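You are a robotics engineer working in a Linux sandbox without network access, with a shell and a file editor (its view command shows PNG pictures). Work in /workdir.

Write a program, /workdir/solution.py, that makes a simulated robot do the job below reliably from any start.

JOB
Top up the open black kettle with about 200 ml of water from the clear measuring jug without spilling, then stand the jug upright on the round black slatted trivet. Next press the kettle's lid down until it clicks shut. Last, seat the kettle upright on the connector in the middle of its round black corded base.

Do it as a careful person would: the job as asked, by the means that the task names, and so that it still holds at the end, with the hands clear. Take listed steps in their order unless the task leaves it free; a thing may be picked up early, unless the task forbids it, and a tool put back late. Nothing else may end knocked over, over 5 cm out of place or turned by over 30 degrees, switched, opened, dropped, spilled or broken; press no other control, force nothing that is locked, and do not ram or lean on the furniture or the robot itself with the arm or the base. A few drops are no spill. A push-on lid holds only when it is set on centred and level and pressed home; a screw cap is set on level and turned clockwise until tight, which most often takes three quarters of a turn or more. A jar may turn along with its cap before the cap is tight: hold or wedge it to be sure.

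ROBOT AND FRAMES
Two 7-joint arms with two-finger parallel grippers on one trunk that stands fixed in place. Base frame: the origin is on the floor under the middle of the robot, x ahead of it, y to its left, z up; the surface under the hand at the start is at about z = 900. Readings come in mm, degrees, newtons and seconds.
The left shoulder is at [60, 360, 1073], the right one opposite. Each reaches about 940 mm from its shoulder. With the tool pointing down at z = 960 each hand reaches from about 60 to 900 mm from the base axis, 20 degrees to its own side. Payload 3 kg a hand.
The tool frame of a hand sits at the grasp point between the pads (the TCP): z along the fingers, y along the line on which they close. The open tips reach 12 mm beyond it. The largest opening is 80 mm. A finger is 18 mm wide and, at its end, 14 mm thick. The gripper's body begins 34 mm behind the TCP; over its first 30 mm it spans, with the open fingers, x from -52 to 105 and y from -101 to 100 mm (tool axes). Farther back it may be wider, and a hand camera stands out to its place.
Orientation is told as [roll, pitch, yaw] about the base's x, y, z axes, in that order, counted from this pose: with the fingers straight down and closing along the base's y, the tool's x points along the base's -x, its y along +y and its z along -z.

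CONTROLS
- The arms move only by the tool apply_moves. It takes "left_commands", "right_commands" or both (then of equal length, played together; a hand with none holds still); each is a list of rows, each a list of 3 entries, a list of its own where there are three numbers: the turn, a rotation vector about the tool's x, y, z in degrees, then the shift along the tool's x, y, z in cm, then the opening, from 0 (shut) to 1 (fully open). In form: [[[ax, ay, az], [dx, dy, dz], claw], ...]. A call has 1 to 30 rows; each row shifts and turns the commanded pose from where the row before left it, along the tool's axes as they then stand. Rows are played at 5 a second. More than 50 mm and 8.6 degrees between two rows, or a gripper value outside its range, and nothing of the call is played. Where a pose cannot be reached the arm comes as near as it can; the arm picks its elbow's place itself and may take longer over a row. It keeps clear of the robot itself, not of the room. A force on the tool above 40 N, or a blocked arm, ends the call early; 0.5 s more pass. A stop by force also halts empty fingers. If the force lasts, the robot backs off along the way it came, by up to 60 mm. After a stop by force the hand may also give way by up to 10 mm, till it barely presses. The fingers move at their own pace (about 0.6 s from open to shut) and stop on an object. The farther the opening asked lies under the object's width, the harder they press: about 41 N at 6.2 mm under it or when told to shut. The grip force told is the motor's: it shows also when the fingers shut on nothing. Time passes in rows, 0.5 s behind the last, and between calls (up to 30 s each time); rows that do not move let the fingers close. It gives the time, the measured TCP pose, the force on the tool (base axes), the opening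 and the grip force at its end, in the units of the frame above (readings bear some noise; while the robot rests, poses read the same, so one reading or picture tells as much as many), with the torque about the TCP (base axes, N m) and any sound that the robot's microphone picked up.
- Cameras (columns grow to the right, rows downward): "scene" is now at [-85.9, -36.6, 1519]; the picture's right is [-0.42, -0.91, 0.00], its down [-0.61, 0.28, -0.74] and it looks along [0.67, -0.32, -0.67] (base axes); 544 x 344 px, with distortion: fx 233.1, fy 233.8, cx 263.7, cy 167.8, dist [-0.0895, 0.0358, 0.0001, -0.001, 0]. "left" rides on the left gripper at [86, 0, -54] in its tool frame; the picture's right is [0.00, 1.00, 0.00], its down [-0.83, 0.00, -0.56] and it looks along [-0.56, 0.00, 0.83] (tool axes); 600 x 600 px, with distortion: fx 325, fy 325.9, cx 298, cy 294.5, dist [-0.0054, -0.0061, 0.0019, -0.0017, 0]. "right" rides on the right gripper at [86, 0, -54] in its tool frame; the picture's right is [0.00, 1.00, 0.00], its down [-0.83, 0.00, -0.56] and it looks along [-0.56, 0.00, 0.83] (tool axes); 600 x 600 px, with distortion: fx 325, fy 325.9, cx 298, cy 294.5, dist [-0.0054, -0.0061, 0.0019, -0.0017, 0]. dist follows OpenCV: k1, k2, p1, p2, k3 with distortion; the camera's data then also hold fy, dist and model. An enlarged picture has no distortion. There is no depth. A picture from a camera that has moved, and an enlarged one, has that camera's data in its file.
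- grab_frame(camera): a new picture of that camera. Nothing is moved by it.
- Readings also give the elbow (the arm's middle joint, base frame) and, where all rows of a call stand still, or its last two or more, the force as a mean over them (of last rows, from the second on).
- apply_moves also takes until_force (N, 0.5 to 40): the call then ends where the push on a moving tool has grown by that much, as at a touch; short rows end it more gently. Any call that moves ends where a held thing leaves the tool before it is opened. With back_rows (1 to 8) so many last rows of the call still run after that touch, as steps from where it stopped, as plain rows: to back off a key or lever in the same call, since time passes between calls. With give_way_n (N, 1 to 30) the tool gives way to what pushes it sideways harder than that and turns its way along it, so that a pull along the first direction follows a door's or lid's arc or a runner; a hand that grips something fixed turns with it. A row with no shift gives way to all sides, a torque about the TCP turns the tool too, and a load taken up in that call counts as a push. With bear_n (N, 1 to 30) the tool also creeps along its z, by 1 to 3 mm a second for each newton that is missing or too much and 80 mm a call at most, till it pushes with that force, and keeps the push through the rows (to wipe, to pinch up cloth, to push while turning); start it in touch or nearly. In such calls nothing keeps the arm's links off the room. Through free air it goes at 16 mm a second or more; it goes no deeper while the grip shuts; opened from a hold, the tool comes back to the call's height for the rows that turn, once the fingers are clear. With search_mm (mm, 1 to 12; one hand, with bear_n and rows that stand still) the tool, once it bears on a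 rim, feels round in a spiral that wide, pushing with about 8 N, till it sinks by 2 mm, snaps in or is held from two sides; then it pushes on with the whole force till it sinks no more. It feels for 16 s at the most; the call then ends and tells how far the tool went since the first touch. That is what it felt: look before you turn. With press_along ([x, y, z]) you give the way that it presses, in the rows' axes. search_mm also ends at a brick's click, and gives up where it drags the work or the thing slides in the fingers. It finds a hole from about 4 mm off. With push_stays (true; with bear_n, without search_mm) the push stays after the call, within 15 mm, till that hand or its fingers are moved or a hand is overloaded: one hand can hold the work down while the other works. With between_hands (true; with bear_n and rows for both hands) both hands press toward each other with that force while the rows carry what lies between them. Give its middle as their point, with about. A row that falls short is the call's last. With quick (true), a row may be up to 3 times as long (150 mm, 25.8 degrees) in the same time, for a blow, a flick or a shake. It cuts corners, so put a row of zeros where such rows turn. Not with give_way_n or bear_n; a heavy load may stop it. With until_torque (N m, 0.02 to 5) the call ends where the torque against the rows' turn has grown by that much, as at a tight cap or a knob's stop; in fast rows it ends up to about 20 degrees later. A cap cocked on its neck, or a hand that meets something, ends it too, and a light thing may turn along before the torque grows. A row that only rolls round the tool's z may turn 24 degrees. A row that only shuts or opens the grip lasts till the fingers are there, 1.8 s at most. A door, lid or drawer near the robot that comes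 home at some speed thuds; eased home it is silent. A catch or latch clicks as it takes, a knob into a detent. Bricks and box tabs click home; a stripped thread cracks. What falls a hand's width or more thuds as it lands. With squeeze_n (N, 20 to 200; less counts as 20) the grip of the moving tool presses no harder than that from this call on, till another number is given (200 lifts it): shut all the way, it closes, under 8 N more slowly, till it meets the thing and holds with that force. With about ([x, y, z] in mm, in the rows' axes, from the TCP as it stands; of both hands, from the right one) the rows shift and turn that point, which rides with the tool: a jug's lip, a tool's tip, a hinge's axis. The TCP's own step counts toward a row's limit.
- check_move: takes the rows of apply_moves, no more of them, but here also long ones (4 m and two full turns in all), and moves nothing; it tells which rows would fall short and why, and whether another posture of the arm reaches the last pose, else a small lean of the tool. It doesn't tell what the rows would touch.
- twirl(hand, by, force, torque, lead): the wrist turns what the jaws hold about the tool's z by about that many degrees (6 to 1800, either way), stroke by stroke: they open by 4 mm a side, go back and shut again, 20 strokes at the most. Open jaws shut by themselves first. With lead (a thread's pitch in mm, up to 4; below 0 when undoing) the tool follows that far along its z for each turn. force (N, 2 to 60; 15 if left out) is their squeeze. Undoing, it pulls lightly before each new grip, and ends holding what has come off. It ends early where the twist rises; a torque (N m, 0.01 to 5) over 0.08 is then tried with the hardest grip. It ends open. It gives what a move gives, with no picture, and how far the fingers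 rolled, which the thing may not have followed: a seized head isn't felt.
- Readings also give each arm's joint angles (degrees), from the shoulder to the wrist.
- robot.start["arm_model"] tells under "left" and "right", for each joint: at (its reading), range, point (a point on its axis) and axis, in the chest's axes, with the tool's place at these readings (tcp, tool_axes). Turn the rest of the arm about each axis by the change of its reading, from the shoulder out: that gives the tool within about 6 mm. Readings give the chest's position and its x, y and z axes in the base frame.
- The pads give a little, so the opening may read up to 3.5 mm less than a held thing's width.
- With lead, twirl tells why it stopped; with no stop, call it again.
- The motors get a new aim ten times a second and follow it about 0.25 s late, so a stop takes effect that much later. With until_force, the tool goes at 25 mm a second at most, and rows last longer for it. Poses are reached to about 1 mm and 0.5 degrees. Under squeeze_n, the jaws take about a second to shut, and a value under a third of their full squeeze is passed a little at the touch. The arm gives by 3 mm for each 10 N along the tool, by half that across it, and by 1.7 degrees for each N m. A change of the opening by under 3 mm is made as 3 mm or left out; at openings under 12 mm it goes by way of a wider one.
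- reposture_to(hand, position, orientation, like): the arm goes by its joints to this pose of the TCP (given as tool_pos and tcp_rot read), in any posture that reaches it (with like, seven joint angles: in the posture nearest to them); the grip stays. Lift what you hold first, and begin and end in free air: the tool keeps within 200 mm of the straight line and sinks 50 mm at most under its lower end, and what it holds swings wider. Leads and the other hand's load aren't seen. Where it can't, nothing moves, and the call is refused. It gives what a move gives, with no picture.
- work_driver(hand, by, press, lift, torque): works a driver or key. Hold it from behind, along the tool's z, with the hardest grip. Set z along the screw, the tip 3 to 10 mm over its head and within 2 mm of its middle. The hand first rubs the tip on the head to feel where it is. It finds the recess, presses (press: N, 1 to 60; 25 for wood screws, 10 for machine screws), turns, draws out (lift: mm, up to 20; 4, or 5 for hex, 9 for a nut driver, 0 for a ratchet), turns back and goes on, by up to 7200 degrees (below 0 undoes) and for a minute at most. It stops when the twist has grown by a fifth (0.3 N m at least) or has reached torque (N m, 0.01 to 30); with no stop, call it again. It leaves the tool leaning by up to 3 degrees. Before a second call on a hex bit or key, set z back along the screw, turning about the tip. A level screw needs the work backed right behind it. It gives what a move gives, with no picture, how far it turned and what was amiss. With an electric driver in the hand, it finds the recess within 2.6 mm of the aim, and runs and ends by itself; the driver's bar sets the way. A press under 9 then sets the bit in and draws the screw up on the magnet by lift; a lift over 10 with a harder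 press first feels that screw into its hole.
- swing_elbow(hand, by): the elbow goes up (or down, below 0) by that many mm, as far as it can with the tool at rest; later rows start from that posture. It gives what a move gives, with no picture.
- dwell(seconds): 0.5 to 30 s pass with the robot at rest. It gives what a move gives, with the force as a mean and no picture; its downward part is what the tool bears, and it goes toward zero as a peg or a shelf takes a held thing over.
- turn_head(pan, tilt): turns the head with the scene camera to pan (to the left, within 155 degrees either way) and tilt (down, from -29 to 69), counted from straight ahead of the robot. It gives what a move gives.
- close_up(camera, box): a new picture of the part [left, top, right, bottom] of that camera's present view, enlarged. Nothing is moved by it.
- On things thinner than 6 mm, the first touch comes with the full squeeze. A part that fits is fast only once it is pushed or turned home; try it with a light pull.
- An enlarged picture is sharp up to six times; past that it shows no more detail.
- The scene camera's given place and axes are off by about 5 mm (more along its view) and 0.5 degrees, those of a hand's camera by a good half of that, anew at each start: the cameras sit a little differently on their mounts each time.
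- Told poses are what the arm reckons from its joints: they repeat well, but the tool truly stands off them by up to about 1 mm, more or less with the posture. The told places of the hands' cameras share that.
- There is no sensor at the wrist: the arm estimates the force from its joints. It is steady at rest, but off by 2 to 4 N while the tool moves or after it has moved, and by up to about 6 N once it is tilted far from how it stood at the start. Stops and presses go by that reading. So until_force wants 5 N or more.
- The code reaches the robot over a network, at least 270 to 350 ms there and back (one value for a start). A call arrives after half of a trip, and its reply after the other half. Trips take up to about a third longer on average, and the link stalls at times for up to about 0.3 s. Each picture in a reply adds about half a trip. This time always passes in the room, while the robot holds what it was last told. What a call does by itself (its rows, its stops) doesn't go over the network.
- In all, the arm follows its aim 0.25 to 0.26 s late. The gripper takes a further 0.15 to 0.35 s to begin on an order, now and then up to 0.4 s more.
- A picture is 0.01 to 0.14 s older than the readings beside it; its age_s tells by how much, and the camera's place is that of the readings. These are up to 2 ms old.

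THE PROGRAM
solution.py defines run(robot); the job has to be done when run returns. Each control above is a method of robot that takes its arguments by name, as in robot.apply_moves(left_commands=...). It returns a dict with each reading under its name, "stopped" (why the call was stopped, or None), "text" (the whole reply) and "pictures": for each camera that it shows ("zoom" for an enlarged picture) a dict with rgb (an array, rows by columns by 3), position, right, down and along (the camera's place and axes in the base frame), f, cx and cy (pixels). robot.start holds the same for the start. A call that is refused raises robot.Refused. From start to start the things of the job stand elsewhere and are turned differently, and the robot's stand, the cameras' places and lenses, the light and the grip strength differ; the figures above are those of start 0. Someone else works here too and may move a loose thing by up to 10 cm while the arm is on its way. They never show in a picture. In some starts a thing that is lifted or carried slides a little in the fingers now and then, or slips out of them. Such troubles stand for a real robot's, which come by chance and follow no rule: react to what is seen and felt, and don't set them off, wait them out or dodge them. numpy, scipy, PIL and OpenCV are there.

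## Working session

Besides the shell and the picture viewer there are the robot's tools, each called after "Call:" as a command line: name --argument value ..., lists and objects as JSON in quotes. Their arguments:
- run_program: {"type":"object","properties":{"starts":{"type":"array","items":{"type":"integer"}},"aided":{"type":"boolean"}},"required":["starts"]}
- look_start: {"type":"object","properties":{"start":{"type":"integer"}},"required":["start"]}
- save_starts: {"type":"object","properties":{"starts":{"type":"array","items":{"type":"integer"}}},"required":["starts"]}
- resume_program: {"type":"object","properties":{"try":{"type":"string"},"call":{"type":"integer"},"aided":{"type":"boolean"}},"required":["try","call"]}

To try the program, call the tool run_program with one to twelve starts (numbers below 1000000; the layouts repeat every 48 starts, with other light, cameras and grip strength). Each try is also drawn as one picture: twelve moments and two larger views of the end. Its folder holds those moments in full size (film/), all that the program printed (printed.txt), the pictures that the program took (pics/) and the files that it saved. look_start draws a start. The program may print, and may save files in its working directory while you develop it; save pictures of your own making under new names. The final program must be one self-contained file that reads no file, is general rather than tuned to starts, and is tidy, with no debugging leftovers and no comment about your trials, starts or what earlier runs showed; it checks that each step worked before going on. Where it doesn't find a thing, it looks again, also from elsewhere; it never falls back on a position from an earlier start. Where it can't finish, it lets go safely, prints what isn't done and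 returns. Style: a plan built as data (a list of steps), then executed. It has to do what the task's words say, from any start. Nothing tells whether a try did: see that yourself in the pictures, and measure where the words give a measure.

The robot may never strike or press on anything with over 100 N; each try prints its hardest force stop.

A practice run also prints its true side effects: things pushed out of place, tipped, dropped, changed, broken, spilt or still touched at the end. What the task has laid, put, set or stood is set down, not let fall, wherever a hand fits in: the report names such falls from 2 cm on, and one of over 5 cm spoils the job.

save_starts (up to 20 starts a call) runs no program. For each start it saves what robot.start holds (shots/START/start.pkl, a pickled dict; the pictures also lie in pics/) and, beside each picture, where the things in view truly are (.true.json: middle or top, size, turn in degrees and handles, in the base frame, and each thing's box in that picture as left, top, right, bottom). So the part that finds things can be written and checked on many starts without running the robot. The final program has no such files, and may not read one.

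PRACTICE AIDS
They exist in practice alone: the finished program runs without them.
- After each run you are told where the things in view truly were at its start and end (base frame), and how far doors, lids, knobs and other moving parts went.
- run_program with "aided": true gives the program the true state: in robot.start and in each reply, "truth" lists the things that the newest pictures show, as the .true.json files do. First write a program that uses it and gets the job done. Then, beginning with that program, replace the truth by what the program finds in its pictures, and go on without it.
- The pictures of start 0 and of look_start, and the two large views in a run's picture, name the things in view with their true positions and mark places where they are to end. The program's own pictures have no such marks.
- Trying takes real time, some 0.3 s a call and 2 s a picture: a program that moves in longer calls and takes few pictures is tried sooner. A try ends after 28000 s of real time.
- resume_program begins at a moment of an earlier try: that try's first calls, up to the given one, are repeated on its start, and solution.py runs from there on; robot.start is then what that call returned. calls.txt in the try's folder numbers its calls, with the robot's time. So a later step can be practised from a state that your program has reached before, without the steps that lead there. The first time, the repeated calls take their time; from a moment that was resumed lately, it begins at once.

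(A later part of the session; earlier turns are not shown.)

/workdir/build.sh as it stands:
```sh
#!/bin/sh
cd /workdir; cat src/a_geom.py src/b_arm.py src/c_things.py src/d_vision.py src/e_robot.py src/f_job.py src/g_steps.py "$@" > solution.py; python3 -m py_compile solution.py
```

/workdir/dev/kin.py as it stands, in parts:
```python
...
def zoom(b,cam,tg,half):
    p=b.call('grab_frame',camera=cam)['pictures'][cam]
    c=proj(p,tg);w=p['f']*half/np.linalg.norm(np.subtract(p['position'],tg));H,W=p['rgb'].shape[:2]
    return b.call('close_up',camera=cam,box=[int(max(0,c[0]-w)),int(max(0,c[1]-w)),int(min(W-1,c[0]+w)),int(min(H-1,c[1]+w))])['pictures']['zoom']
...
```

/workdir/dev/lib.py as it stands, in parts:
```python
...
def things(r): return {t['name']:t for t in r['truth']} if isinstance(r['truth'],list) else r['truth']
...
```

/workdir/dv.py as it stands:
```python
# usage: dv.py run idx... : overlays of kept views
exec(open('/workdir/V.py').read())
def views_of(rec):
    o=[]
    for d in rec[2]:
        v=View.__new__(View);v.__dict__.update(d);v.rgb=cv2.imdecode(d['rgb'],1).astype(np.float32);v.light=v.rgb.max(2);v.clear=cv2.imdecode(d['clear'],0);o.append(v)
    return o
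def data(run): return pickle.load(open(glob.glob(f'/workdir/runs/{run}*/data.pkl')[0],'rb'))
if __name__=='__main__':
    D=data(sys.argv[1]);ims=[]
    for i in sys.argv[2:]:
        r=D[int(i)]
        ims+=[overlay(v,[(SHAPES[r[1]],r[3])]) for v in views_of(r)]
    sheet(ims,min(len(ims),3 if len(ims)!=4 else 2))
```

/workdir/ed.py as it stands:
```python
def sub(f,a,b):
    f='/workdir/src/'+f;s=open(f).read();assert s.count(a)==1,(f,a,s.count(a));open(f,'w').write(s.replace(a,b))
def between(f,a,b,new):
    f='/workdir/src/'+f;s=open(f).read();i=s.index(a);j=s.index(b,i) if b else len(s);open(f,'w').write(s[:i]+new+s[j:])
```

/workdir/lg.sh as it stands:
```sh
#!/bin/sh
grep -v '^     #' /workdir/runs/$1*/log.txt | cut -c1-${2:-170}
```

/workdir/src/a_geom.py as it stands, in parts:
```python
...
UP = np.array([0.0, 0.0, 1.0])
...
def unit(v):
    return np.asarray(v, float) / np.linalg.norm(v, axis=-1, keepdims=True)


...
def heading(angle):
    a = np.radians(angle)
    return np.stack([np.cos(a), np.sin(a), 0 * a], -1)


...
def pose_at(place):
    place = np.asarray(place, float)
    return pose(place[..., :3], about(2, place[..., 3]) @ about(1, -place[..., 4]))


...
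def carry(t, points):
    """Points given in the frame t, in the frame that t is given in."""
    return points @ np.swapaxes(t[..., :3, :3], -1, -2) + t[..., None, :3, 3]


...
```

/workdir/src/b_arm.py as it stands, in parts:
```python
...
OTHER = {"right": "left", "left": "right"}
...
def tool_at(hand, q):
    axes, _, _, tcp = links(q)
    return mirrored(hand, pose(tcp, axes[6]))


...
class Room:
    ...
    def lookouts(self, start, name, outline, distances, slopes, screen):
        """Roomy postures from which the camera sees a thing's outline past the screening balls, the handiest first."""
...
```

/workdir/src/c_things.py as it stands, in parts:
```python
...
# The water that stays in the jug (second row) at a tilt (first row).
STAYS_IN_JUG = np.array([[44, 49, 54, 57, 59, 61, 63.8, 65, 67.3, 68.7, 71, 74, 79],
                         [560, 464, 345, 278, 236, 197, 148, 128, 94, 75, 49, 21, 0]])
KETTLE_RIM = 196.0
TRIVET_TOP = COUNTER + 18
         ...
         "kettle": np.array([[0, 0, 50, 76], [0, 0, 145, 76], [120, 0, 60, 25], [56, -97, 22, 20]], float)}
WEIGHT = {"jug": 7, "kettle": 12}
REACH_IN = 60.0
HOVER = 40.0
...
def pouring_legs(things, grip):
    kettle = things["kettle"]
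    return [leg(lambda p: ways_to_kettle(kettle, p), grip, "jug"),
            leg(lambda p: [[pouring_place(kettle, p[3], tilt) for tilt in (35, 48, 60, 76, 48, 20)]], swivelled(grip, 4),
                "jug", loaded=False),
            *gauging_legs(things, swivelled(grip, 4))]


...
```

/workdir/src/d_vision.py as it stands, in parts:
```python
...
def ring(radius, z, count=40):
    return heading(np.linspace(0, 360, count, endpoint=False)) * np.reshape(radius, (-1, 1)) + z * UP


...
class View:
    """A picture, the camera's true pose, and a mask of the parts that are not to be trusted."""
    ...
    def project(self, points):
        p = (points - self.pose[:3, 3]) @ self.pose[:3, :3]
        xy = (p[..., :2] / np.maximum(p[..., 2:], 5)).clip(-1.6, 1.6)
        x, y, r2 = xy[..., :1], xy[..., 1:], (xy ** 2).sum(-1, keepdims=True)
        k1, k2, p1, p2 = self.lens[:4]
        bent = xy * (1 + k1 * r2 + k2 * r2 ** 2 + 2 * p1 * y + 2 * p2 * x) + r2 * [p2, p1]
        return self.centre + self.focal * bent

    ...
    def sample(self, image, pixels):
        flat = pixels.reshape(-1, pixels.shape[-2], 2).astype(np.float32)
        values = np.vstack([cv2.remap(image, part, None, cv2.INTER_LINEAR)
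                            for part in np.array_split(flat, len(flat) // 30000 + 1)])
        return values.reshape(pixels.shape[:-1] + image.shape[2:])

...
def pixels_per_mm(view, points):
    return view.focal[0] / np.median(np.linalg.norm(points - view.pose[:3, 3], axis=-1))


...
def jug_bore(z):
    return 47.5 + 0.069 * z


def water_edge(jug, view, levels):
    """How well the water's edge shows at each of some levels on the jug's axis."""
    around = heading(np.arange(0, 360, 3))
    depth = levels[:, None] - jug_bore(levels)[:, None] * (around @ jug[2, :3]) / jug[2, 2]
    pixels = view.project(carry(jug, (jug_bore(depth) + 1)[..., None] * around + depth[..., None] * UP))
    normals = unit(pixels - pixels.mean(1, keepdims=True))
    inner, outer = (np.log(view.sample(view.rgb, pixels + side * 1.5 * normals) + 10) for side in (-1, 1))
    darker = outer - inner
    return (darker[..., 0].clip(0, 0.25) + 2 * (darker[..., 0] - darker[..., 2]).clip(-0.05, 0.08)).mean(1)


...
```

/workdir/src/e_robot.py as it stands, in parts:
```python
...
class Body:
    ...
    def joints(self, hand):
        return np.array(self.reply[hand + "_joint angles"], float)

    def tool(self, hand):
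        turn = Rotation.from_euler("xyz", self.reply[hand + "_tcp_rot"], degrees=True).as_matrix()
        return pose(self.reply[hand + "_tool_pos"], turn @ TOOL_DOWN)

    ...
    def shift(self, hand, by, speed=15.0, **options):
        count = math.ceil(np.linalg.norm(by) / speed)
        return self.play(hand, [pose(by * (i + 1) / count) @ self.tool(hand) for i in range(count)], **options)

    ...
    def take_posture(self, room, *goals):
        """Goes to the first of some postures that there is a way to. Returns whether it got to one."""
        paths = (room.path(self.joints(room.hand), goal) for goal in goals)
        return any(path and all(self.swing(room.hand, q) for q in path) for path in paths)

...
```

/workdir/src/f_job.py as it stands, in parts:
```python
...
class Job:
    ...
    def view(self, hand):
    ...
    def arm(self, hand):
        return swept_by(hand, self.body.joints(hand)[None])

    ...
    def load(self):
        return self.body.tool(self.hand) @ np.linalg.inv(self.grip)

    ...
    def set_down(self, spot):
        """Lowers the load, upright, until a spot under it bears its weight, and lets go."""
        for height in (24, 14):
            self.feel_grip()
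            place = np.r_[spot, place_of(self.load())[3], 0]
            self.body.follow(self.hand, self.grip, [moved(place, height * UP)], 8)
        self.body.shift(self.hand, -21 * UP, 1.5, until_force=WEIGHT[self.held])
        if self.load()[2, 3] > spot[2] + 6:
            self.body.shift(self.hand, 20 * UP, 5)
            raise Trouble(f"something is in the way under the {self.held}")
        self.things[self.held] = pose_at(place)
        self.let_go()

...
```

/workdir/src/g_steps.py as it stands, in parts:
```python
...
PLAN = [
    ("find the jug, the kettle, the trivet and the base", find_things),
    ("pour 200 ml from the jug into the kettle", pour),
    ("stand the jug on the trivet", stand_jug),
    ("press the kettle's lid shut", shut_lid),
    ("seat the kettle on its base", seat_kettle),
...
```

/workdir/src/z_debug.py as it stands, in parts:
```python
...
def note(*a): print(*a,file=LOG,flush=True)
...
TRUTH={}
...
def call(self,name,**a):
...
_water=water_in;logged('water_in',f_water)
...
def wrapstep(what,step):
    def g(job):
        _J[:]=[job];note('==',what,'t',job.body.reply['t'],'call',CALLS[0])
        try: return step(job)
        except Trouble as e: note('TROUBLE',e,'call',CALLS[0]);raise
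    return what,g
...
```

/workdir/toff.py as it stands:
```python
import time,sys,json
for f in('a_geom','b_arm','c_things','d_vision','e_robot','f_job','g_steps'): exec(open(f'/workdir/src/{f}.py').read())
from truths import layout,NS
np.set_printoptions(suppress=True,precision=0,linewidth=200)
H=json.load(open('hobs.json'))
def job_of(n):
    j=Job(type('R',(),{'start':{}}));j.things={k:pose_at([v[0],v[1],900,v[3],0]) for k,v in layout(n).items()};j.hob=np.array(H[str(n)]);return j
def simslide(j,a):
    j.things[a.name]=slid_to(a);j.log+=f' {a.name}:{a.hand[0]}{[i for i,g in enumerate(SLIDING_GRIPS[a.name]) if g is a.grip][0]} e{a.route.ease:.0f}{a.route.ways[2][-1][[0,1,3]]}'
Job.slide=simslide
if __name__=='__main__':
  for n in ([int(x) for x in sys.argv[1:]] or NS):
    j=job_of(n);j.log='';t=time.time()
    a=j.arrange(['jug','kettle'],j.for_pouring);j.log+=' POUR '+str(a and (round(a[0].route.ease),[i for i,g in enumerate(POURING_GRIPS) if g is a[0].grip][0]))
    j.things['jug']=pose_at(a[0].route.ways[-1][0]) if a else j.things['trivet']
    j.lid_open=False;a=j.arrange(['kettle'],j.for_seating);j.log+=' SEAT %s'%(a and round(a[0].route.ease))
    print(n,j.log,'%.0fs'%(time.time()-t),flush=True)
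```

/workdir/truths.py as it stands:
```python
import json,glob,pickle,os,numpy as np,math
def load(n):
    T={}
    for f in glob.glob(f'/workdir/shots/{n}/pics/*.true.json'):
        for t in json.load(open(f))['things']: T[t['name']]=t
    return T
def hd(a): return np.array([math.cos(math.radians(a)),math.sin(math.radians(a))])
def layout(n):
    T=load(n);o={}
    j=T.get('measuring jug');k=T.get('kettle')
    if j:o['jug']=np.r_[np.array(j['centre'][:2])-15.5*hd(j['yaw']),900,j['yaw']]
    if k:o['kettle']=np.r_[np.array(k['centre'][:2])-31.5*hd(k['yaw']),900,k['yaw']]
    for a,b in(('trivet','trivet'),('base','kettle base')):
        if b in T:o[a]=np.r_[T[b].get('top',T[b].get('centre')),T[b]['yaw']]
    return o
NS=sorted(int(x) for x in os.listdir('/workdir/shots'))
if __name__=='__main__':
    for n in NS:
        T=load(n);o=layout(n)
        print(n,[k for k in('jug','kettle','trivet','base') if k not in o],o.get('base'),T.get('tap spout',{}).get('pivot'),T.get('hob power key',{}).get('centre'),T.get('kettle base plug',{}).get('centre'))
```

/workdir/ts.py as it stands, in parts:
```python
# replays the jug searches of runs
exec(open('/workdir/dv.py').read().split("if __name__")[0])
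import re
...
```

```bash
cd /workdir && cut -c1-190 runs/023_start11/log.txt | grep -B3 -E 'water|REFEREE' | grep -v -E '^--' | head -90; cat V.py
```

```text
  search base [823.6 226.4   0. ] 0.99 90 | [ 744.2 -242.2    0. ] 0.66 100 err [-2.4  0.4  0. ]
     #4 call 6
== cal t 6.5 call 6
REFEREE ['265 0.13', '263 0.17']
  took jug 21.9 26.5 F [-1.7, -1.2, -5.7]
  in_hand jug [ 329.5 -407.7  925.9   45.3   13.7] roll 0.1 0.72 moved [ 1.4 -0.   0.6  0.  13.8  0. ] true [ 317. -419.  907.   45.   15.]
     #6 call 27
  water 244 0.32 in 205..325 ['258 0.35', '240 0.30'] free 244 0.32
  in_hand jug [ 310.6 -420.3  931.7   67.5    5.9] roll 0.1 0.67 moved [ 1.3  0.  -1.3 -0.   6.2 -0. ] true [ 307.9 -425.3  921.    67.     8. ]
     #12 call 50
EXPECTED 170 tilt 62.5
  water 187 0.23 in 110..230 ['187 0.23'] free 187 0.23
  watch right jug [ 338. -249. 1168.] 2.0s
  search jug [ 309.5 -426.6   63.8] 0.92 97 | [ 309.5 -426.5  115.3] 0.84 98 err [ 0.1  0.4 -1.2]
     #15 call 59
REFEREE ['232 0.18', '230 0.14']
  took jug 21.9 26.5 F [-0.3, -1.9, -4.9]
  in_hand jug [ 319.8 -405.5  928.3   63.7    9.6] roll 0.0 0.82 moved [ 1.8  0.  -0.2  0.   9.5  0. ] true [ 314.2 -415.9  914.    64.    11. ]
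     #17 call 80
  water 209 0.32 in 172..292 ['222 0.34', '207 0.32'] free 209 0.32
  in_hand jug [ 311.4 -419.7  934.6   72.4    3.3] roll -0.2 0.78 moved [ 2.5  0.  -1.1  0.   3.5 -0. ] true [ 310.2 -422.7  927.    72.     5. ]
     #23 call 101
EXPECTED 131 tilt 64.8
  water 166 0.23 in 71..191 ['166 0.23'] free 166 0.23
  watch right jug [ 342. -243. 1169.] 3.5s
  search jug [ 310.5 -423.4   67.2] 0.93 97 | [ 310.5 -423.4  113.3] 0.84 97 err [ 0.1  0.4 -5.8]
     #26 call 111
REFEREE ['201 0.18', '203 0.17']
  took jug 21.9 25.9 F [-1.2, -0.4, -4.2]
  in_hand jug [ 317.9 -405.2  930.7   67.3    7.8] roll -0.2 0.80 moved [ 1.8  0.   0.6 -0.   7.3 -0. ] true [ 313.9 -413.3  919.    67.     9. ]
     #28 call 128
  water 180 0.31 in 141..261 ['197 0.34', '176 0.29'] free 180 0.31
  in_hand jug [ 310.8 -423.2  939.1   72.7    0.5] roll -0.1 0.83 moved [ 1.   0.  -0.7 -0.   0.6  0. ] true [ 310.5 -422.8  936.    73.     2. ]
     #34 call 149
EXPECTED 101 tilt 66.8
  water 142 0.29 in 41..161 ['142 0.29'] free 142 0.29
  watch right jug [ 334. -289. 1212.] 3.9s
  search jug [ 310.4 -422.5   73.4] 0.95 105 | [ 310.4 -422.5   73.3] 0.95 105 err [-0.1  0.3  0.4]
     #37 call 159
REFEREE ['174 0.16', '168 0.15']
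  took jug 21.9 25.5 F [-1.1, -0.3, -4.2]
  in_hand jug [ 311.9 -419.8  938.2   73.2    1. ] roll -0.0 0.91 moved [ 0.6  0.  -0.  -0.   0.7  0. ] true [ 311.5 -420.8  934.    73.     2. ]
     #39 call 179
  water 151 0.31 in 110..230 ['161 0.34', '144 0.31'] free 151 0.31
  in_hand jug [ 309.8 -423.1  939.8   72.5   -0.3] roll -0.0 0.93 moved [ 1.   0.  -0.6 -0.  -0.1 -0. ] true [ 310.5 -422.8  938.    73.     1. ]
     #45 call 200
EXPECTED 68 tilt 69.3
  water 119 0.35 in 8..128 ['119 0.35'] free 119 0.35
  watch right jug [ 334. -287. 1211.] 4.4s
  search jug [ 309.6 -420.4   72.8] 0.94 106 | [ 309.6 -420.5   72.8] 0.93 106 err [0.4 0.3 0.8]
     #48 call 210
REFEREE ['144 0.17', '138 0.17']
import pickle,time,sys,glob
for f in('a_geom','b_arm','c_things','d_vision'): exec(open(f'/workdir/src/{f}.py').read())
from truths import layout,NS,load
np.set_printoptions(suppress=True,precision=1,linewidth=200)
def overlay(view,items,scale=1,reach=3,gamma=.7,box=None):
    im=(255*(view.rgb/255).clip(0,1)**gamma).astype(np.uint8);im[view.clear==0]=im[view.clear==0]//2+np.uint8([0,0,60])
    im=cv2.resize(im,None,fx=scale,fy=scale,interpolation=cv2.INTER_CUBIC)
    for shape,t in items:
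        p,n,f,c=matches(shape,t,view,reach);u=view.project(carry(t,p))
        for a,b,n_,k in zip(u,f,n,c):
            ok=k>.3 and abs((a-b)@n_)<2
            cv2.circle(im,tuple(((a+.5)*scale-.5).round().astype(int).tolist()),1,(0,255,0) if ok else (255,0,255),-1)
    return im
def sheet(ims,cols,out='v/m.png',size=None):
    if size: ims=[cv2.resize(i,size,interpolation=cv2.INTER_AREA) for i in ims]
    H=max(i.shape[0] for i in ims);W=max(i.shape[1] for i in ims)
    ims=[cv2.copyMakeBorder(i,0,H-i.shape[0],0,W-i.shape[1],0) for i in ims]
    while len(ims)%cols: ims.append(ims[0]*0)
    cv2.imwrite(out,np.vstack([np.hstack(ims[i:i+cols]) for i in range(0,len(ims),cols)])[...,::-1])
def vec(t): return np.r_[t[:3,3],turn_between(np.eye(4),t)]
```

```bash
cd /workdir && for r in 023_start11 023_start7 022_start* 021_start* 020_start*; do for f in runs/$r/log.txt; do echo $f; grep 'in_hand jug' $f | sed 's/roll.*moved//' | cut -c1-150 | awk 'NR<=14'; done; done 2>/dev/null | head -120; ls runs
```

```text
runs/023_start11/log.txt
  in_hand jug [ 329.5 -407.7  925.9   45.3   13.7]  [ 1.4 -0.   0.6  0.  13.8  0. ] true [ 317. -419.  907.   45.   15.]
  in_hand jug [ 272.7  146.  1103.6 -172.4   23.8]  [-2.2  0.   1.5 -0.   3.9  0. ] true [ 303.3  150.2 1073.  -172.    23. ]
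  in_hand jug [ 273.1  148.  1102.2 -172.1   43. ]  [ 0.7  0.  -0.4 -0.  -0.6  0. ] true [ 326.3  154.2 1053.  -172.    43. ]
  in_hand jug [ 270.8  147.  1106.8 -172.9   50.3]  [-0.1  0.  -0.2  0.  -0.1 -0. ] true [ 331.4  154.9 1051.  -173.    51. ]
  in_hand jug [ 266.9  147.  1120.1 -172.3   59.5]  [ 1.3  0.  -0.2  0.  -0.4  0. ] true [ 336.3  156.2 1058.  -172.    60. ]
  in_hand jug [ 266.9  147.3 1126.3 -172.3   62.5]  [-0.2  0.   0.2  0.  -0.1 -0. ] true [ 338.3  156.2 1063.  -172.    63. ]
  in_hand jug [ 310.6 -420.3  931.7   67.5    5.9]  [ 1.3  0.  -1.3 -0.   6.2 -0. ] true [ 307.9 -425.3  921.    67.     8. ]
  in_hand jug [ 310.4 -420.8  931.6   67.5    5.6]  [ 0.3  0.  -0.2 -0.  -0.3  0. ] true [ 307.9 -425.3  921.    67.     8. ]
  in_hand jug [ 308.8 -425.7  920.5   67.4    2.9]  [ 0.5 -0.   1.  -0.   2.6  0. ] true [ 306.9 -427.3  913.    67.     6. ]
  in_hand jug [ 319.8 -405.5  928.3   63.7    9.6]  [ 1.8  0.  -0.2  0.   9.5  0. ] true [ 314.2 -415.9  914.    64.    11. ]
  in_hand jug [ 275.7  190.3 1102.8  172.8   22. ]  [-1.2 -0.   1.4  0.   2.2 -0. ] true [ 304.4  186.1 1075.   173.    22. ]
  in_hand jug [ 273.5  190.5 1103.2  173.3   43.5]  [ 0.6  0.  -0.7  0.  -0.4 -0. ] true [ 326.4  183.1 1054.   173.    44. ]
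  in_hand jug [ 271.4  190.9 1107.2  172.1   50.4]  [-0.7 -0.   0.8  0.   0.6 -0. ] true [ 332.3  182.8 1051.   172.    50. ]
  in_hand jug [ 267.9  191.1 1124.5  172.7   61.8]  [ 0.   0.  -0.6 -0.  -0.2 -0. ] true [ 339.4  182.1 1061.   173.    62. ]
runs/023_start7/log.txt
  in_hand jug [ 397.9 -219.1  937.1  122.2    1.4]  [-0.8 -0.  -0.7 -0.   1.4  0. ] true [ 399.2 -222.1  935.   122.     1. ]
  in_hand jug [ 601.1   32.3 1102.9  -49.1   21. ]  [-0.3 -0.  -0.4  0.   1.  -0. ] true [ 583.8   52.7 1077.   -49.    21. ]
  in_hand jug [ 603.9   27.  1104.   -49.2   43.5]  [ 0.5  0.   1.3 -0.   0.1 -0. ] true [ 570.    67.9 1054.   -50.    44. ]
  in_hand jug [ 603.9   27.6 1105.1  -49.3   49.3]  [ 0.7  0.  -1.4  0.  -0.7  0. ] true [ 564.8   71.7 1051.   -49.    50. ]
  in_hand jug [ 607.5   22.5 1119.5  -48.9   59.6]  [-0.5 -0.   0.3 -0.   0.4 -0. ] true [ 561.8   74.7 1058.   -49.    60. ]
  in_hand jug [ 607.8   23.5 1125.3  -49.2   61.9]  [ 0.4 -0.   0.1  0.  -0.2  0. ] true [ 560.8   76.7 1062.   -49.    62. ]
  in_hand jug [ 398.7 -220.3  939.4  -29.3    0.6]  [-1.  -0.  -0.4  0.   0.5  0. ] true [ 398.4 -220.5  938.   -29.     1. ]
  in_hand jug [ 399.  -220.5  939.4  -29.3    0.8]  [-0.1  0.   0.2 -0.   0.2  0. ] true [ 398.4 -220.5  938.   -29.     1. ]
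  in_hand jug [ 398.8 -220.   923.5  -29.3    0.1]  [ 0.1 -0.   0.1  0.  -0.1 -0. ] true [ 398.4 -220.5  922.   -29.     0. ]
  in_hand jug [ 405.2 -224.1  934.5  -29.3    3.3]  [ 0.7 -0.  -0.6  0.   3.5  0. ] true [ 401.4 -223.5  930.   -29.     4. ]
  in_hand jug [ 399.9 -220.   923.7  -29.4    0.3]  [-0.5  0.   0.   0.   0.3 -0. ] true [ 399.4 -221.5  922.   -29.     1. ]
runs/022_start8/log.txt
runs/021_start2/log.txt
runs/021_start8/log.txt
runs/020_start2/log.txt
  in_hand jug [ 425.5 -352.2  925.5   89.6   14.4]  [ 1.1 -0.5  1.1  0.1 14.4  0.9] true [ 425.7 -371.5  907.    89.    15. ]
  in_hand jug [ 539.5   57.9 1102.   -56.6   21.4]  [ 0.9  0.2 -1.3  0.2  1.4 -0.7] true [ 525.3   79.9 1074.   -56.    23. ]
  in_hand jug [ 544.7   52.3 1103.6  -55.    44.1]  [-0.8 -1.2 -0.2 -0.7  0.6  0.6] true [ 513.3   96.9 1054.   -56.    45. ]
  in_hand jug [ 544.    49.1 1108.1  -55.1   50.6]  [ 0.3 -0.3  1.3 -0.2  0.3  0.2] true [ 509.6  100.  1052.   -57.    52. ]
  in_hand jug [ 547.6   47.7 1133.5  -57.4   66.1]  [-0.   0.2 -0.5  0.2 -0.2 -0.4] true [ 506.   110.3 1068.   -59.    67. ]
  in_hand jug [ 547.6   47.6 1139.8  -57.    69.5]  [-0.3  0.8 -0.1  0.4  0.  -0.1] true [ 503.8  111.1 1073.   -58.    70. ]
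  in_hand jug [ 426.9 -393.2  935.7  -55.3    2.8]  [ 0.6 -1.1 -0.3 -0.8  3.2  0.1] true [ 426.6 -390.   929.   -57.     4. ]
  in_hand jug [ 431.3 -372.5  935.3   44.4    6. ]  [-1.   0.8  2.3  2.2  5.9  2.5] true [ 427.9 -385.8  931.    44.     4. ]
  in_hand jug [ 439.6 -374.6  917.4   44.4    7.4]  [-1.8  0.4  4.8  0.3  7.4 -0.4] true [ 424.9 -392.8  917.    44.     4. ]
  in_hand jug [ 411.7 -410.9  940.    43.5   -0.2]  [ 0.1  0.1  0.4 -0.6 -0.2 -1. ] true [ 410.9 -408.8  939.    44.     0. ]
  in_hand jug [ 541.3   55.6 1103.9  -57.    22.5]  [-0.6  0.4  1.   1.   2.5  0.5] true [ 523.3   78.9 1074.   -56.    22. ]
  in_hand jug [ 543.1   50.3 1103.   -56.8   43.5]  [ 0.4  0.1 -0.4  0.2 -0.3  0.4] true [ 513.3   94.9 1053.   -56.    44. ]
  in_hand jug [ 542.8   48.9 1105.9  -56.3   49.8]  [ 0.7 -0.2 -0.6  0.1 -0.1  0.1] true [ 508.3   98.9 1050.   -56.    50. ]
  in_hand jug [ 545.5   44.6 1133.3  -58.3   66.6]  [-0.3  0.3  0.2  0.2  0.1 -0.4] true [ 504.3  107.9 1067.   -56.    67. ]
004_start33
005_start1
006_start1
007_start24
008_start24
009_start24
010_start8
011_start8
012_start37
013_start0
013_start3
014_start0
014_start1
015_start2
016_start5
017_start5
018_start5
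019_start5
020_start2
021_start2
021_start8
022_start8
023_start11
023_start7
```

```bash
cd /workdir && cat > /tmp/t.py <<'E'
import sys;sys.argv=['x']
exec(open('/workdir/dv.py').read().split("if __name__")[0])
def edge(jug, view, levels,dr,gap=1.5):
    around = heading(np.arange(0, 360, 3))
    depth = levels[:, None] - jug_bore(levels)[:, None] * (around @ jug[2, :3]) / jug[2, 2]
    pixels = view.project(carry(jug, (jug_bore(depth) + dr)[..., None] * around + depth[..., None] * UP))
    normals = unit(pixels - pixels.mean(1, keepdims=True))
    inner, outer = (np.log(view.sample(view.rgb, pixels + side * gap * normals) + 10) for side in (-1, 1))
    darker = outer - inner
    return (darker[..., 0].clip(0, 0.25) + 2 * (darker[..., 0] - darker[..., 2]).clip(-0.05, 0.08)).mean(1)
levels = np.arange(4, 100, 0.25)
volumes = math.pi * (levels - 3.5) * jug_bore((levels + 3.5) / 2) ** 2 / 1000
D=data('023_start11');Z=pickle.load(open('runs/023_start11/zoom.pkl','rb'))
def row(tag,t,v,V):
    o=[]
    for dr in(-2,-1,0,1,2):
        s=edge(t,v,levels,dr)*(abs(volumes-V)<80);o.append('%4.0f %.2f'%(volumes[s.argmax()]-V,s.max()))
    print(tag,V,' | '.join(o))
for i,V in zip((5,16,27,38),(264,231,202,171)): row('stand',D[i][3],views_of(D[i])[0],V)
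for i,V in zip((6,12,17,23,28,34,39,45),(264,231,231,202,202,171,171,141)): row('hand ',D[i][3],views_of(D[i])[0],V)
for k,(t,z,m) in enumerate(Z): row('zoom ',t,View(z,m),(264,231,202,171,141)[k//2])
E
OMP_NUM_THREADS=1 python3 /tmp/t.py
```

```text
stand 264   51 0.28 |   29 0.33 |   11 0.35 |   -6 0.34 |  -28 0.30
stand 231   50 0.28 |   27 0.34 |    7 0.35 |   -9 0.33 |  -34 0.30
stand 202   52 0.29 |   28 0.34 |   11 0.34 |  -11 0.33 |  -32 0.30
stand 171   51 0.29 |   26 0.33 |    5 0.35 |  -14 0.33 |  -33 0.31
hand  264   15 0.16 |    3 0.19 |  -10 0.23 |  -24 0.30 |  -40 0.36
hand  231  -11 0.16 |  -20 0.18 |  -32 0.21 |  -44 0.23 |  -59 0.25
hand  231   15 0.17 |    3 0.19 |  -11 0.25 |  -24 0.33 |  -47 0.40
hand  202    1 0.16 |  -13 0.18 |  -24 0.19 |  -36 0.25 |  -53 0.30
hand  202   16 0.16 |    3 0.19 |  -13 0.24 |  -26 0.31 |  -43 0.37
hand  171   11 0.15 |   -3 0.18 |  -16 0.22 |  -29 0.30 |  -48 0.38
hand  171   18 0.16 |    3 0.20 |  -12 0.25 |  -27 0.31 |  -46 0.37
hand  141   23 0.17 |    8 0.21 |   -7 0.26 |  -22 0.34 |  -48 0.40
zoom  264    7 0.09 |    5 0.09 |   -3 0.14 |    1 0.13 |   -6 0.09
zoom  264   13 0.12 |    9 0.14 |    3 0.20 |   -1 0.17 |   -6 0.13
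zoom  231   13 0.12 |    7 0.12 |   -3 0.17 |    1 0.18 |    7 0.13
zoom  231   11 0.16 |    5 0.18 |   -1 0.20 |   -1 0.14 |   11 0.10
zoom  202   13 0.13 |    7 0.15 |   -1 0.17 |   -1 0.18 |    9 0.11
zoom  202   11 0.15 |    5 0.15 |   -1 0.21 |    1 0.17 |   -7 0.12
zoom  171   13 0.16 |    5 0.16 |    3 0.21 |    3 0.16 |   -3 0.12
zoom  171   11 0.13 |    5 0.14 |   -1 0.16 |   -3 0.15 |   -7 0.11
zoom  141   16 0.18 |   12 0.17 |    6 0.23 |    3 0.17 |   -1 0.14
zoom  141   12 0.11 |    8 0.13 |    1 0.16 |   -3 0.17 |   -7 0.13
```

```bash
cd /workdir && cat > /tmp/t.py <<'E'
import numpy as np
z=np.arange(3.75,145,.5);x=np.arange(-70,70,.25)
Z,X=np.meshgrid(z,x);R=47.5+.069*Z;W=2*np.sqrt(np.maximum(R**2-X**2,0))
for t in (44,48,52,56,58,60,62,64,66,68,70,72,74,76,78,80,82,84,86):
    a=np.radians(t);h=lambda x,z:z*np.cos(a)+x*np.sin(a)
    print(t,[round((W*(h(X,Z)<h(*p))).sum()*.125/1000) for p in((-56,123),(-65,145),(-57.5,145),(-62,145))])
E
python3 /tmp/t.py
```

```text
44 [529, 646, 711, 672]
48 [464, 567, 641, 596]
52 [393, 479, 561, 511]
56 [323, 385, 472, 419]
58 [290, 340, 426, 373]
60 [258, 296, 382, 329]
62 [228, 255, 339, 287]
64 [199, 216, 298, 247]
66 [172, 180, 258, 209]
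68 [147, 146, 221, 174]
70 [123, 114, 185, 140]
72 [100, 86, 152, 110]
74 [80, 61, 121, 82]
76 [61, 39, 92, 57]
78 [44, 21, 66, 36]
80 [28, 8, 43, 18]
82 [16, 1, 24, 5]
84 [6, 0, 9, 0]
86 [0, 0, 0, 0]
```

```bash
cd /workdir && cat > /tmp/e.py <<'E'
from ed import *
between('c_things.py','STAYS_IN_JUG = ','KETTLE_RIM','''STAYS_IN_JUG = np.array([[44, 48, 52, 56, 60, 64, 68, 72, 76, 80, 84],
                         [539, 474, 403, 333, 268, 209, 157, 110, 69, 35, 10]])
''')
sub('c_things.py','(35, 48, 60, 76, 48, 20)','(35, 48, 60, 79, 48, 20)')
sub('c_things.py','WEIGHT = {"jug": 7, "kettle": 12}\n','# How far under its resting height a load is lowered at most, unless the hand feels that it is borne.\nSETTLING = {"jug": 3, "kettle": 7}\n')
sub('f_job.py','self.body.shift(self.hand, -21 * UP, 1.5, until_force=WEIGHT[self.held])','self.body.shift(self.hand, -(height + SETTLING[self.held]) * UP, 1.5, until_force=13)')
sub('d_vision.py','(jug_bore(depth) + 1)','(jug_bore(depth) + 0.4)')
E
PYTHONPATH=. python3 /tmp/e.py && cat > src/z_ref.py <<'E'
def referee(job):
    b=job.body;hand='right';o=[]
    for rep in range(2):
        room=job.room(hand,job.arm(OTHER[hand]));c=job.things['jug'][:3,3]+25*UP
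        L=room.lookouts(b.joints(hand),'jug',c+ring(50,0,8),[300,380],[15,25],job.arm(OTHER[hand]))
        if rep: L=[q for q in L if math.dist(tool_at(hand,q)[:3,3],b.tool(hand)[:3,3])>300]
        if not b.take_posture(room,*L[:8]): continue
        v=job.view(hand);u=v.project(c);r=95*pixels_per_mm(v,c[None])
        z=b.call('close_up',camera=hand,box=[int(x) for x in(u[0]-r,u[1]-r,u[0]+r,u[1]+r)])['pictures']['zoom']
        t=pose_at(TRUTH['jug']*[1,1,1,1,0]) if 'jug' in TRUTH else job.things['jug'];o.append((t,View(z,job.mounts[hand])));ZZ.append((t,z,job.mounts[hand]))
    if o: note('REFEREE',['%.0f %.2f'%_water([s],5,600) for s in o]);pickle.dump(ZZ,open('zoom.pkl','wb'))
ZZ=[]
PLAN[1:1]=[wrapstep('ref',referee)]
PLAN[-1:-1]=[wrapstep('ref',referee)]
E
./build.sh src/z_debug.py src/z_ref.py && cp -r src old/src2; (OMP_NUM_THREADS=1 python3 toff.py > toff.out 2>&1 &)
```

```text
(no output)
```

Call:
run_program --starts '[4,9,10]' --aided true

```text
start 4: the program ran to its end; ended at 276 s after 112 calls; force stops 0; side effects: jug tipped; spilled 167 ml or g; jug was dropped, not set down; something was spilt; measuring jug was let fall 8 cm into its place; picture: runs/024_start4/film.png
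truly, at the start (base frame, mm): measuring jug middle [371.0, -346.0, 972.0], turned -176.0 degrees; kettle middle [460.0, 153.0, 998.0], turned 69.0 degrees; trivet top [611.0, -226.0, 918.0], turned 112.0 degrees; kettle lid middle [467.0, 174.0, 1156.0], turned to 81.8 degrees (shut 0.0, open 82.0); kettle base top [755.0, 236.0, 917.0], turned -106.0 degrees
truly, at the end (base frame, mm): measuring jug middle [488.0, -263.0, 959.0], turned -85.0 degrees; kettle middle [402.0, 98.0, 998.0], turned 89.0 degrees; trivet top [611.0, -226.0, 918.0], turned 112.0 degrees; kettle lid middle [401.0, 120.0, 1156.0], turned to 81.9 degrees (shut 0.0, open 82.0); kettle base top [755.0, 236.0, 917.0], turned -106.0 degrees; tap spout middle [712.0, 590.0, 1172.0], turned to 0.0 degrees (shut 0.0, open 60.0); slotted turner middle [433.0, -620.0, 916.0], turned 0.0 degrees; whisk middle [390.0, -700.0, 926.0], turned 0.0 degrees; left zone key middle [574.0, -590.0, 905.0], slid to -0.0 (shut 0.0, open 2.0)
truly, parts that move: kettle lid turns from 0 (shut) to 82 (open) degrees: 81.8 at the start, 81.8 to 81.9 on the way, 81.9 at the end; hob power key slides from 0 (shut) to 2 (open) mm: -0 at the start, -0 to -0 on the way, -0 at the end; minus key slides from 0 (shut) to 2 (open) mm: -0 at the start, -0 to -0 on the way, -0 at the end; plus key slides from 0 (shut) to 2 (open) mm: -0 at the start, -0 to -0 on the way, -0 at the end; top drawer unit drawer slides from 0 (shut) to 635 (open) mm: 0 at the start, 0 to 0 on the way, 0 at the end; kettle switch turns from 0 (shut) to 14 (open) degrees: 0 at the start, 0 to 0 on the way, 0 at the end; second drawer unit drawer slides from 0 (shut) to 635 (open) mm: 0 at the start, 0 to 0 on the way, 0 at the end; left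 zone key slides from 0 (shut) to 2 (open) mm: -0 at the start, -0 to -0 on the way, -0 at the end
Trouble while trying to pour 200 ml from the jug into the kettle: the right hand was stopped: stopped in row 6 (right hand): the held thing left the tool; the commanded pose is now the measured one.
Trouble while trying to pour 200 ml from the jug into the kettle: it is out of reach.
Trouble while trying to pour 200 ml from the jug into the kettle: it is out of reach.
Trouble while trying to pour 200 ml from the jug into the kettle: it is out of reach.
Not done: pour 200 ml from the jug into the kettle; stand the jug on the trivet; press the kettle's lid shut; seat the kettle on its base; ref.

start 9: the program ran to its end; ended at 429 s after 183 calls; force stops 0; side effects: none; picture: runs/024_start9/film.png
truly, at the start (base frame, mm): measuring jug middle [346.0, -298.0, 972.0], turned -114.0 degrees; kettle middle [480.0, 35.0, 998.0], turned -87.0 degrees; trivet top [550.0, -262.0, 918.0], turned 88.0 degrees; kettle lid middle [481.0, 13.0, 1156.0], turned to 81.8 degrees (shut 0.0, open 82.0); kettle base top [771.0, 175.0, 917.0], turned 37.0 degrees
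truly, at the end (base frame, mm): measuring jug middle [551.0, -260.0, 990.0], turned 84.0 degrees; kettle middle [762.0, 141.0, 1014.0], turned -111.0 degrees; kettle lid middle [772.0, 167.0, 1115.0], turned to -0.0 degrees (shut 0.0, open 82.0); tap spout middle [662.0, 590.0, 1172.0], turned to 0.0 degrees (shut 0.0, open 60.0); slotted turner middle [383.0, -620.0, 916.0], turned 0.0 degrees; whisk middle [340.0, -700.0, 926.0], turned 0.0 degrees; left zone key middle [524.0, -590.0, 905.0], slid to -0.0 (shut 0.0, open 2.0); right zone key middle [524.0, -700.0, 905.0], slid to -0.0 (shut 0.0, open 2.0); plus key middle [524.0, -525.0, 905.0], slid to -0.0 (shut 0.0, open 2.0); minus key middle [524.0, -485.0, 905.0], slid to -0.0 (shut 0.0, open 2.0)
truly, parts that move: kettle lid turns from 0 (shut) to 82 (open) degrees: 81.8 at the start, -0 to 81.8 on the way, -0 at the end; hob power key slides from 0 (shut) to 2 (open) mm: -0 at the start, -0 to -0 on the way, -0 at the end; minus key slides from 0 (shut) to 2 (open) mm: -0 at the start, -0 to -0 on the way, -0 at the end; plus key slides from 0 (shut) to 2 (open) mm: -0 at the start, -0 to -0 on the way, -0 at the end; left zone key slides from 0 (shut) to 2 (open) mm: -0 at the start, -0 to -0 on the way, -0 at the end; right zone key slides from 0 (shut) to 2 (open) mm: -0 at the start, -0 to -0 on the way, -0 at the end; kettle switch turns from 0 (shut) to 14 (open) degrees: 0 at the start, 0 to 0 on the way, 0 at the end; top drawer unit drawer slides from 0 (shut) to 635 (open) mm: 0 at the start, 0 to 0 on the way, 0 at the end
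Poured about 200 ml.
Trouble while trying to seat the kettle on its base: the fingers missed the kettle's handle.
Done.

start 10: the program ran to its end; ended at 505 s after 242 calls; force stops 1, the hardest at 40 N; side effects: none; picture: runs/024_start10/film.png
truly, at the start (base frame, mm): measuring jug middle [370.0, -204.0, 972.0], turned 70.0 degrees; kettle middle [447.0, 61.0, 998.0], turned -41.0 degrees; trivet top [630.0, -208.0, 918.0], turned 111.0 degrees; kettle lid middle [464.0, 48.0, 1156.0], turned to 81.8 degrees (shut 0.0, open 82.0); kettle base top [931.0, 264.0, 917.0], turned -25.0 degrees
truly, at the end (base frame, mm): measuring jug middle [631.0, -192.0, 990.0], turned 94.0 degrees; kettle middle [430.0, 70.0, 998.0], turned -85.0 degrees; kettle lid middle [428.0, 98.0, 1099.0], turned to -0.0 degrees (shut 0.0, open 82.0); kettle base top [960.0, 283.0, 917.0], turned -21.0 degrees; tap spout middle [712.0, 590.0, 1172.0], turned to 0.0 degrees (shut 0.0, open 60.0); slotted turner middle [433.0, -620.0, 916.0], turned 0.0 degrees; whisk middle [390.0, -700.0, 926.0], turned 0.0 degrees; left zone key middle [574.0, -590.0, 905.0], slid to -0.0 (shut 0.0, open 2.0)
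truly, parts that move: kettle lid turns from 0 (shut) to 82 (open) degrees: 81.8 at the start, -0 to 81.8 on the way, -0 at the end; hob power key slides from 0 (shut) to 2 (open) mm: -0 at the start, -0 to -0 on the way, -0 at the end; minus key slides from 0 (shut) to 2 (open) mm: -0 at the start, -0 to -0 on the way, -0 at the end; plus key slides from 0 (shut) to 2 (open) mm: -0 at the start, -0 to -0 on the way, -0 at the end; left zone key slides from 0 (shut) to 2 (open) mm: -0 at the start, -0 to -0 on the way, -0 at the end; kettle switch turns from 0 (shut) to 14 (open) degrees: 0 at the start, 0 to 0 on the way, 0 at the end; right zone key slides from 0 (shut) to 2 (open) mm: -0 at the start, -0 to -0 on the way, -0 at the end; top drawer unit drawer slides from 0 (shut) to 635 (open) mm: 0 at the start, 0 to 0 on the way, 0 at the end
Poured about 213 ml.
Trouble while trying to seat the kettle on its base: something is in the way under the kettle.
Trouble while trying to seat the kettle on its base: the left hand was stopped: stopped in row 23 (left hand): the force on the tool passed its limit at 40 N (the readings are from after the stop); the commanded pose is now the measured one.
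Trouble while trying to seat the kettle on its base: the kettle is not in the hand.
Trouble while trying to seat the kettle on its base: something is in the way under the kettle.
Not done: seat the kettle on its base; ref.
```

```bash
cd /workdir && ./lg.sh 024_start4 180 | cut -c1-180 | head -70; cat toff.out
```

```text
== find the jug, the kettle, the trivet and the base t 0.0 call 0
  search hob [ 545.7 -404.9   -0. ] 0.81 183 | [ 656.5 -405.3   -0. ] 0.57 168 err 
  search open kettle [447.8 121.7  68.7] 0.93 260 | [447.3 120.2  86.4] 0.60 267 err [-1.  -1.8 -0.3]
  search jug [ 383.4 -347.1 -176.3] 0.94 69 | [ 383.4 -347.1 -175.5] 0.94 69 err [-3.1 -2.1 -0.3]
  search trivet [ 607.9 -229.6   -0. ] 0.99 134 | [745.2 226.7   0. ] 0.65 113 err [-3.1 -3.6 -0. ]
  search base [751.7 228.5  -0. ] 0.88 112 | [751.7 228.2  -0. ] 0.83 112 err [-3.3 -7.5 -0. ]
== ref t 4.6 call 5
REFEREE ['301 0.21', '291 0.19']
== pour 200 ml from the jug into the kettle t 41.0 call 15
   ! posture off [ 29.7   2.2   6.8  68.4   8.7 117.1  -3.6] [-9.2 -0.   9.5  0.2 -0.2 -0.2  0.3]
  search jug [ 384.3 -345.6 -156.6] 0.85 209 | [ 384.3 -345.6  153.6] 0.85 209 err [-2.2 -0.7 19.4]
  confirmed jug [ 384.3 -345.6  900.  -176.4    0. ] true [ 386.5 -344.9  900.  -176.     0. ]
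  took jug 21.8 27.8 F [1.1, -0.5, -3.0]
  let go [ 379.9 -210.2  902.5  -36.2   -0.3] F [3.2, -3.0, 3.5] call 31
  watch right jug [ 255. -388. 1299.] 9.8s
  search jug [ 378.3 -210.3  -37. ] 0.92 62 | [ 378.3 -210.3  -36.5] 0.90 62 err [-2.2 -0.5 -1. ]
  slid ('jug', 'left', [78.0, 0.0, 129.0], [0.0, 0.0, -1.0], 'ease 20.0 cost 3.7', [380.0, -210.0, 960.0, -36.0, 0.0]) to [ 380.  -210.   900.   -36.3    0. ] is [ 378.3 -210.3  90
  arranged ['jug', 'kettle'] 154.9s ('jug', 'right', [77.0, 0.0, 129.0], [-0.3, 0.0, -1.0], 'ease 8.7 cost 1.9', [607.0, -266.0, 965.0, -91.0, 0.0])
  search jug [ 379.7 -210.5  -65.3] 0.90 193 | [ 379.7 -210.5  -32.8] 0.90 192 err [ -0.8  -0.6 -29.3]
  confirmed jug [ 379.7 -210.5  900.   -37.    -0. ] true [ 380.5 -209.9  900.   -36.     0. ]
  took jug 21.8 28.0 F [0.4, -2.4, -2.7]
  in_hand jug [ 398.6 -224.9  926.9  -37.     9.9] roll 0.1 0.79 moved [ 0.9  0.  -0.7 -0.   9.8  0. ] true [ 389.6 -216.7  913.   -37.    10. ]
  water 275 0.39 in 170..600 ['275 0.39', '275 0.40'] free 275 0.39
  watch left kettle [ 517.  285. 1208.] 15.6s
  stays kettle True [447.3 122.6  68.7] true [448.7 123.6 900.   69.    0. ]
   ! apply_moves stopped in row 6 (right hand): the held thing left the tool; the commanded pose is now the measured one []
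TROUBLE the right hand was stopped: stopped in row 6 (right hand): the held thing left the tool; the commanded pose is now the measured one call 54
  let go [ 399.3 -225.1 1022.7  -37.3   15.6] F [1.4, -0.7, 0.5] call 54
  search open kettle [448.1 121.8  68.8] 0.91 264 | [448.1 118.9  91.2] 0.51 267 err [-0.7 -1.8 -0.2]
  search jug [ 446.  -273.6  -46.9] 0.32 101 | [ 446.1 -273.4  128.7] 0.32 101 err [-40.6 -26.   38.1]
  search jug [ 976.6 -431.7 -146.5] 0.66 35 | [ 976.9 -443.   -61.7] 0.63 35 err [ 490.  -184.1  -61.5]
  search trivet [ 610.  -230.5    0. ] 0.96 132 | [ 511.8 -260.5    0. ] 0.50 144 err [-1.  -4.5  0. ]
  search base [751.8 227.5   0. ] 0.85 124 | [749.3 216.9  -0. ] 0.52 124 err [-3.2 -8.5  0. ]
  search jug [ 452.6 -251.1  107.8] 0.32 66 | [ 452.8 -251.6  132.5] 0.29 66 err [-34.1  -3.6 192.8]
  search jug [ 706.  -523.    40.5] 0.67 51 | [ 683.7 -518.9 -177.3] 0.59 51 err [ 219.3 -275.5  125.5]
== pour 200 ml from the jug into the kettle t 168.6 call 67
  watch right kettle [ 528.   -7. 1231.] 10.0s
  search open kettle [447.2 122.   69.3] 0.71 548 | [447.9 126.  -99.8] 0.42 557 err [-1.5 -1.6  0.3]
  confirmed kettle [447.2 122.1 900.   69.2  -0. ] true [448.7 123.6 900.   69.    0. ]
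  took kettle 23.8 28.5 F [0.1, -2.4, -6.8]
  let go [400.6  49.8 906.3  88.9  -0.4] F [0.3, -0.6, 10.8] call 80
  watch left kettle [ 429.  216. 1217.] 9.5s
  search open kettle [398.4  66.1  88.4] 0.89 301 | [398.4  67.1 -63.6] 0.55 277 err [-3.  -0.4 -0.6]
  slid ('kettle', 'left', [115.0, 0.0, 168.0], [-0.7, 0.0, -0.7], 'ease 15.9 cost 1.3', [401.0, 92.0, 942.0, 89.0, 0.0]) to [400.   50.  900.   88.8   0. ] is [398.4  66.1 900.   8
  arranged ['jug', 'kettle'] 215.6s []
TROUBLE it is out of reach call 84
  search open kettle [400.2  64.1  89. ] 0.93 254 | [399.8  62.9  77.5] 0.60 274 err [-1.2 -2.4  0. ]
  search jug [ 728.7 -440.8  -10.1] 0.50 34 | [ 727.6 -441.3 -152.5] 0.47 36 err [ 242.1 -193.3   74.9]
  search jug [ 976.5 -441.4 -125.7] 0.66 32 | [ 976.9 -438.4  118.9] 0.64 33 err [ 489.8 -193.8  -40.7]
  search trivet [ 609.8 -230.3   -0. ] 0.95 133 | [ 511.2 -260.4    0. ] 0.54 145 err [-1.2 -4.3 -0. ]
  search base [752.  228.8   0. ] 0.91 124 | [754.2 211.5   0. ] 0.45 124 err [-3.  -7.2  0. ]
  search jug [ 691.  -465.5   60.3] 0.69 39 | [ 682.1 -506.2  -93.7] 0.60 52 err [ 204.4 -217.9  145.3]
== pour 200 ml from the jug into the kettle t 237.7 call 97
  arranged ['jug', 'kettle'] 2.7s []
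TROUBLE it is out of reach call 97
  search open kettle [400.3  64.4  89.1] 0.94 253 | [399.5  62.1  63.7] 0.53 283 err [-1.2 -2.1  0.1]
  search jug [ 718.  -390.3  151.2] 0.37 63 | [ 700.5 -463.3 -105.5] 0.63 19 err [ 231.4 -142.7  236.2]
  search jug [ 974.3 -448.1   46. ] 0.63 35 | [ 973.  -456.2 -137.2] 0.60 35 err [ 487.6 -200.6  131. ]
  search trivet [ 609.5 -230.5    0. ] 0.96 133 | [ 511.5 -260.7    0. ] 0.51 144 err [-1.5 -4.5  0. ]
  search base [751.8 228.7  -0. ] 0.93 124 | [752.3 219.1  -0. ] 0.60 124 err [-3.2 -7.3 -0. ]
  search jug [ 703.9 -523.8 -134.2] 0.69 51 | [ 700.9 -524.6   -2.4] 0.68 50 err [ 217.2 -276.3  -49.2]
== pour 200 ml from the jug into the kettle t 264.1 call 108
  arranged ['jug', 'kettle'] 1.6s []
TROUBLE it is out of reach call 108
end t 276.1
0  kettle:l0 e12[375.  56.  92.] POUR (18, 0) SEAT 10 37s
1  kettle:l0 e11[400.  50. 109.] POUR (18, 0) SEAT 15 25s
2  kettle:r3 e9[400.  50.  94.] POUR (18, 0) SEAT 13 49s
3  jug:l1 e10[ 380. -280.   51.] POUR (16, 0) kettle:l3 e19[460.  50. 103.] SEAT 15 46s
4  jug:l0 e20[ 386. -210.  -36.] POUR (9, 0) SEAT 10 21s
5  kettle:l0 e12[400. 120.  97.] POUR (9, 1) SEAT 12 38s
6  POUR (14, 0) SEAT 4 3s
7  POUR (10, 0) SEAT 15 3s
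8  POUR (14, 0) kettle:l3 e18[415.  74.  95.] SEAT 13 7s
9  jug:l0 e7[ 352. -284.  -14.] POUR (14, 1) SEAT 15 28s
10  POUR (9, 1) SEAT 15 1s
11  POUR (16, 0) SEAT 15 2s
12  POUR [] SEAT 1 0s
13  POUR (8, 1) kettle:l3 e19[400.  50.  90.] SEAT 13 8s
14  POUR (7, 1) SEAT 15 2s
15  kettle:l0 e12[400.  50. 102.] POUR (13, 0) SEAT 15 16s
16  POUR (18, 0) SEAT 8 2s
17  POUR (7, 1) SEAT 10 1s
18  POUR (8, 0) kettle:l3 e19[396.  16.  95.] SEAT 8 6s
20  kettle:l0 e12[400.  50. 107.] POUR (18, 0) SEAT 15 25s
21  POUR (5, 0) kettle:l3 e16[400.  50.  99.] SEAT 14 7s
22  POUR (18, 0) kettle:l3 e19[436.  46.  87.] SEAT 15 5s
23  POUR (9, 1) SEAT 9 1s
24  POUR (12, 0) SEAT 8 3s
25  POUR (14, 0) SEAT 15 2s
26  POUR (15, 0) SEAT 15 2s
27  POUR (9, 1) SEAT 15 3s
28  POUR (11, 1) SEAT 15 2s
29  POUR (15, 0) SEAT 13 3s
30  POUR (16, 0) kettle:r3 e17[386.  41.  99.] SEAT 15 9s
31  POUR (18, 0) SEAT 8 3s
32  POUR (9, 1) SEAT 7 2s
33  kettle:l2 e10[446.  50. 100.] POUR (14, 1) SEAT 15 24s
34  jug:r0 e1[ 380. -280.   16.] POUR (14, 1) kettle:l3 e12[400.  50. 100.] SEAT 11 20s
35  POUR (9, 0) SEAT 15 2s
36  jug:r0 e20[ 380. -350.   37.] POUR (11, 0) SEAT 13 20s
37  kettle:l0 e12[496.  50. 111.] POUR (14, 0) SEAT 9 16s
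38  POUR (18, 0) SEAT 15 2s
39  kettle:r3 e9[400. -20. 106.] POUR (9, 0) SEAT 15 22s
40  POUR (14, 1) SEAT 14 2s
41  kettle:r1 e11[400. 120. 106.] POUR (14, 1) SEAT 9 9s
42  POUR (15, 0) SEAT 13 3s
43  POUR (15, 0) SEAT 8 2s
44  kettle:r3 e9[400.  50.  99.] jug:r1 e2[ 380. -280.  -25.] POUR (18, 0) SEAT 9 27s
45  POUR (14, 1) kettle:l3 e11[400.  50. 112.] SEAT 9 8s
46  jug:l0 e20[ 364. -262.  -12.] POUR (18, 0) SEAT 7 18s
47  jug:l0 e7[ 343. -271.   11.] POUR (18, 0) SEAT 15 30s
```

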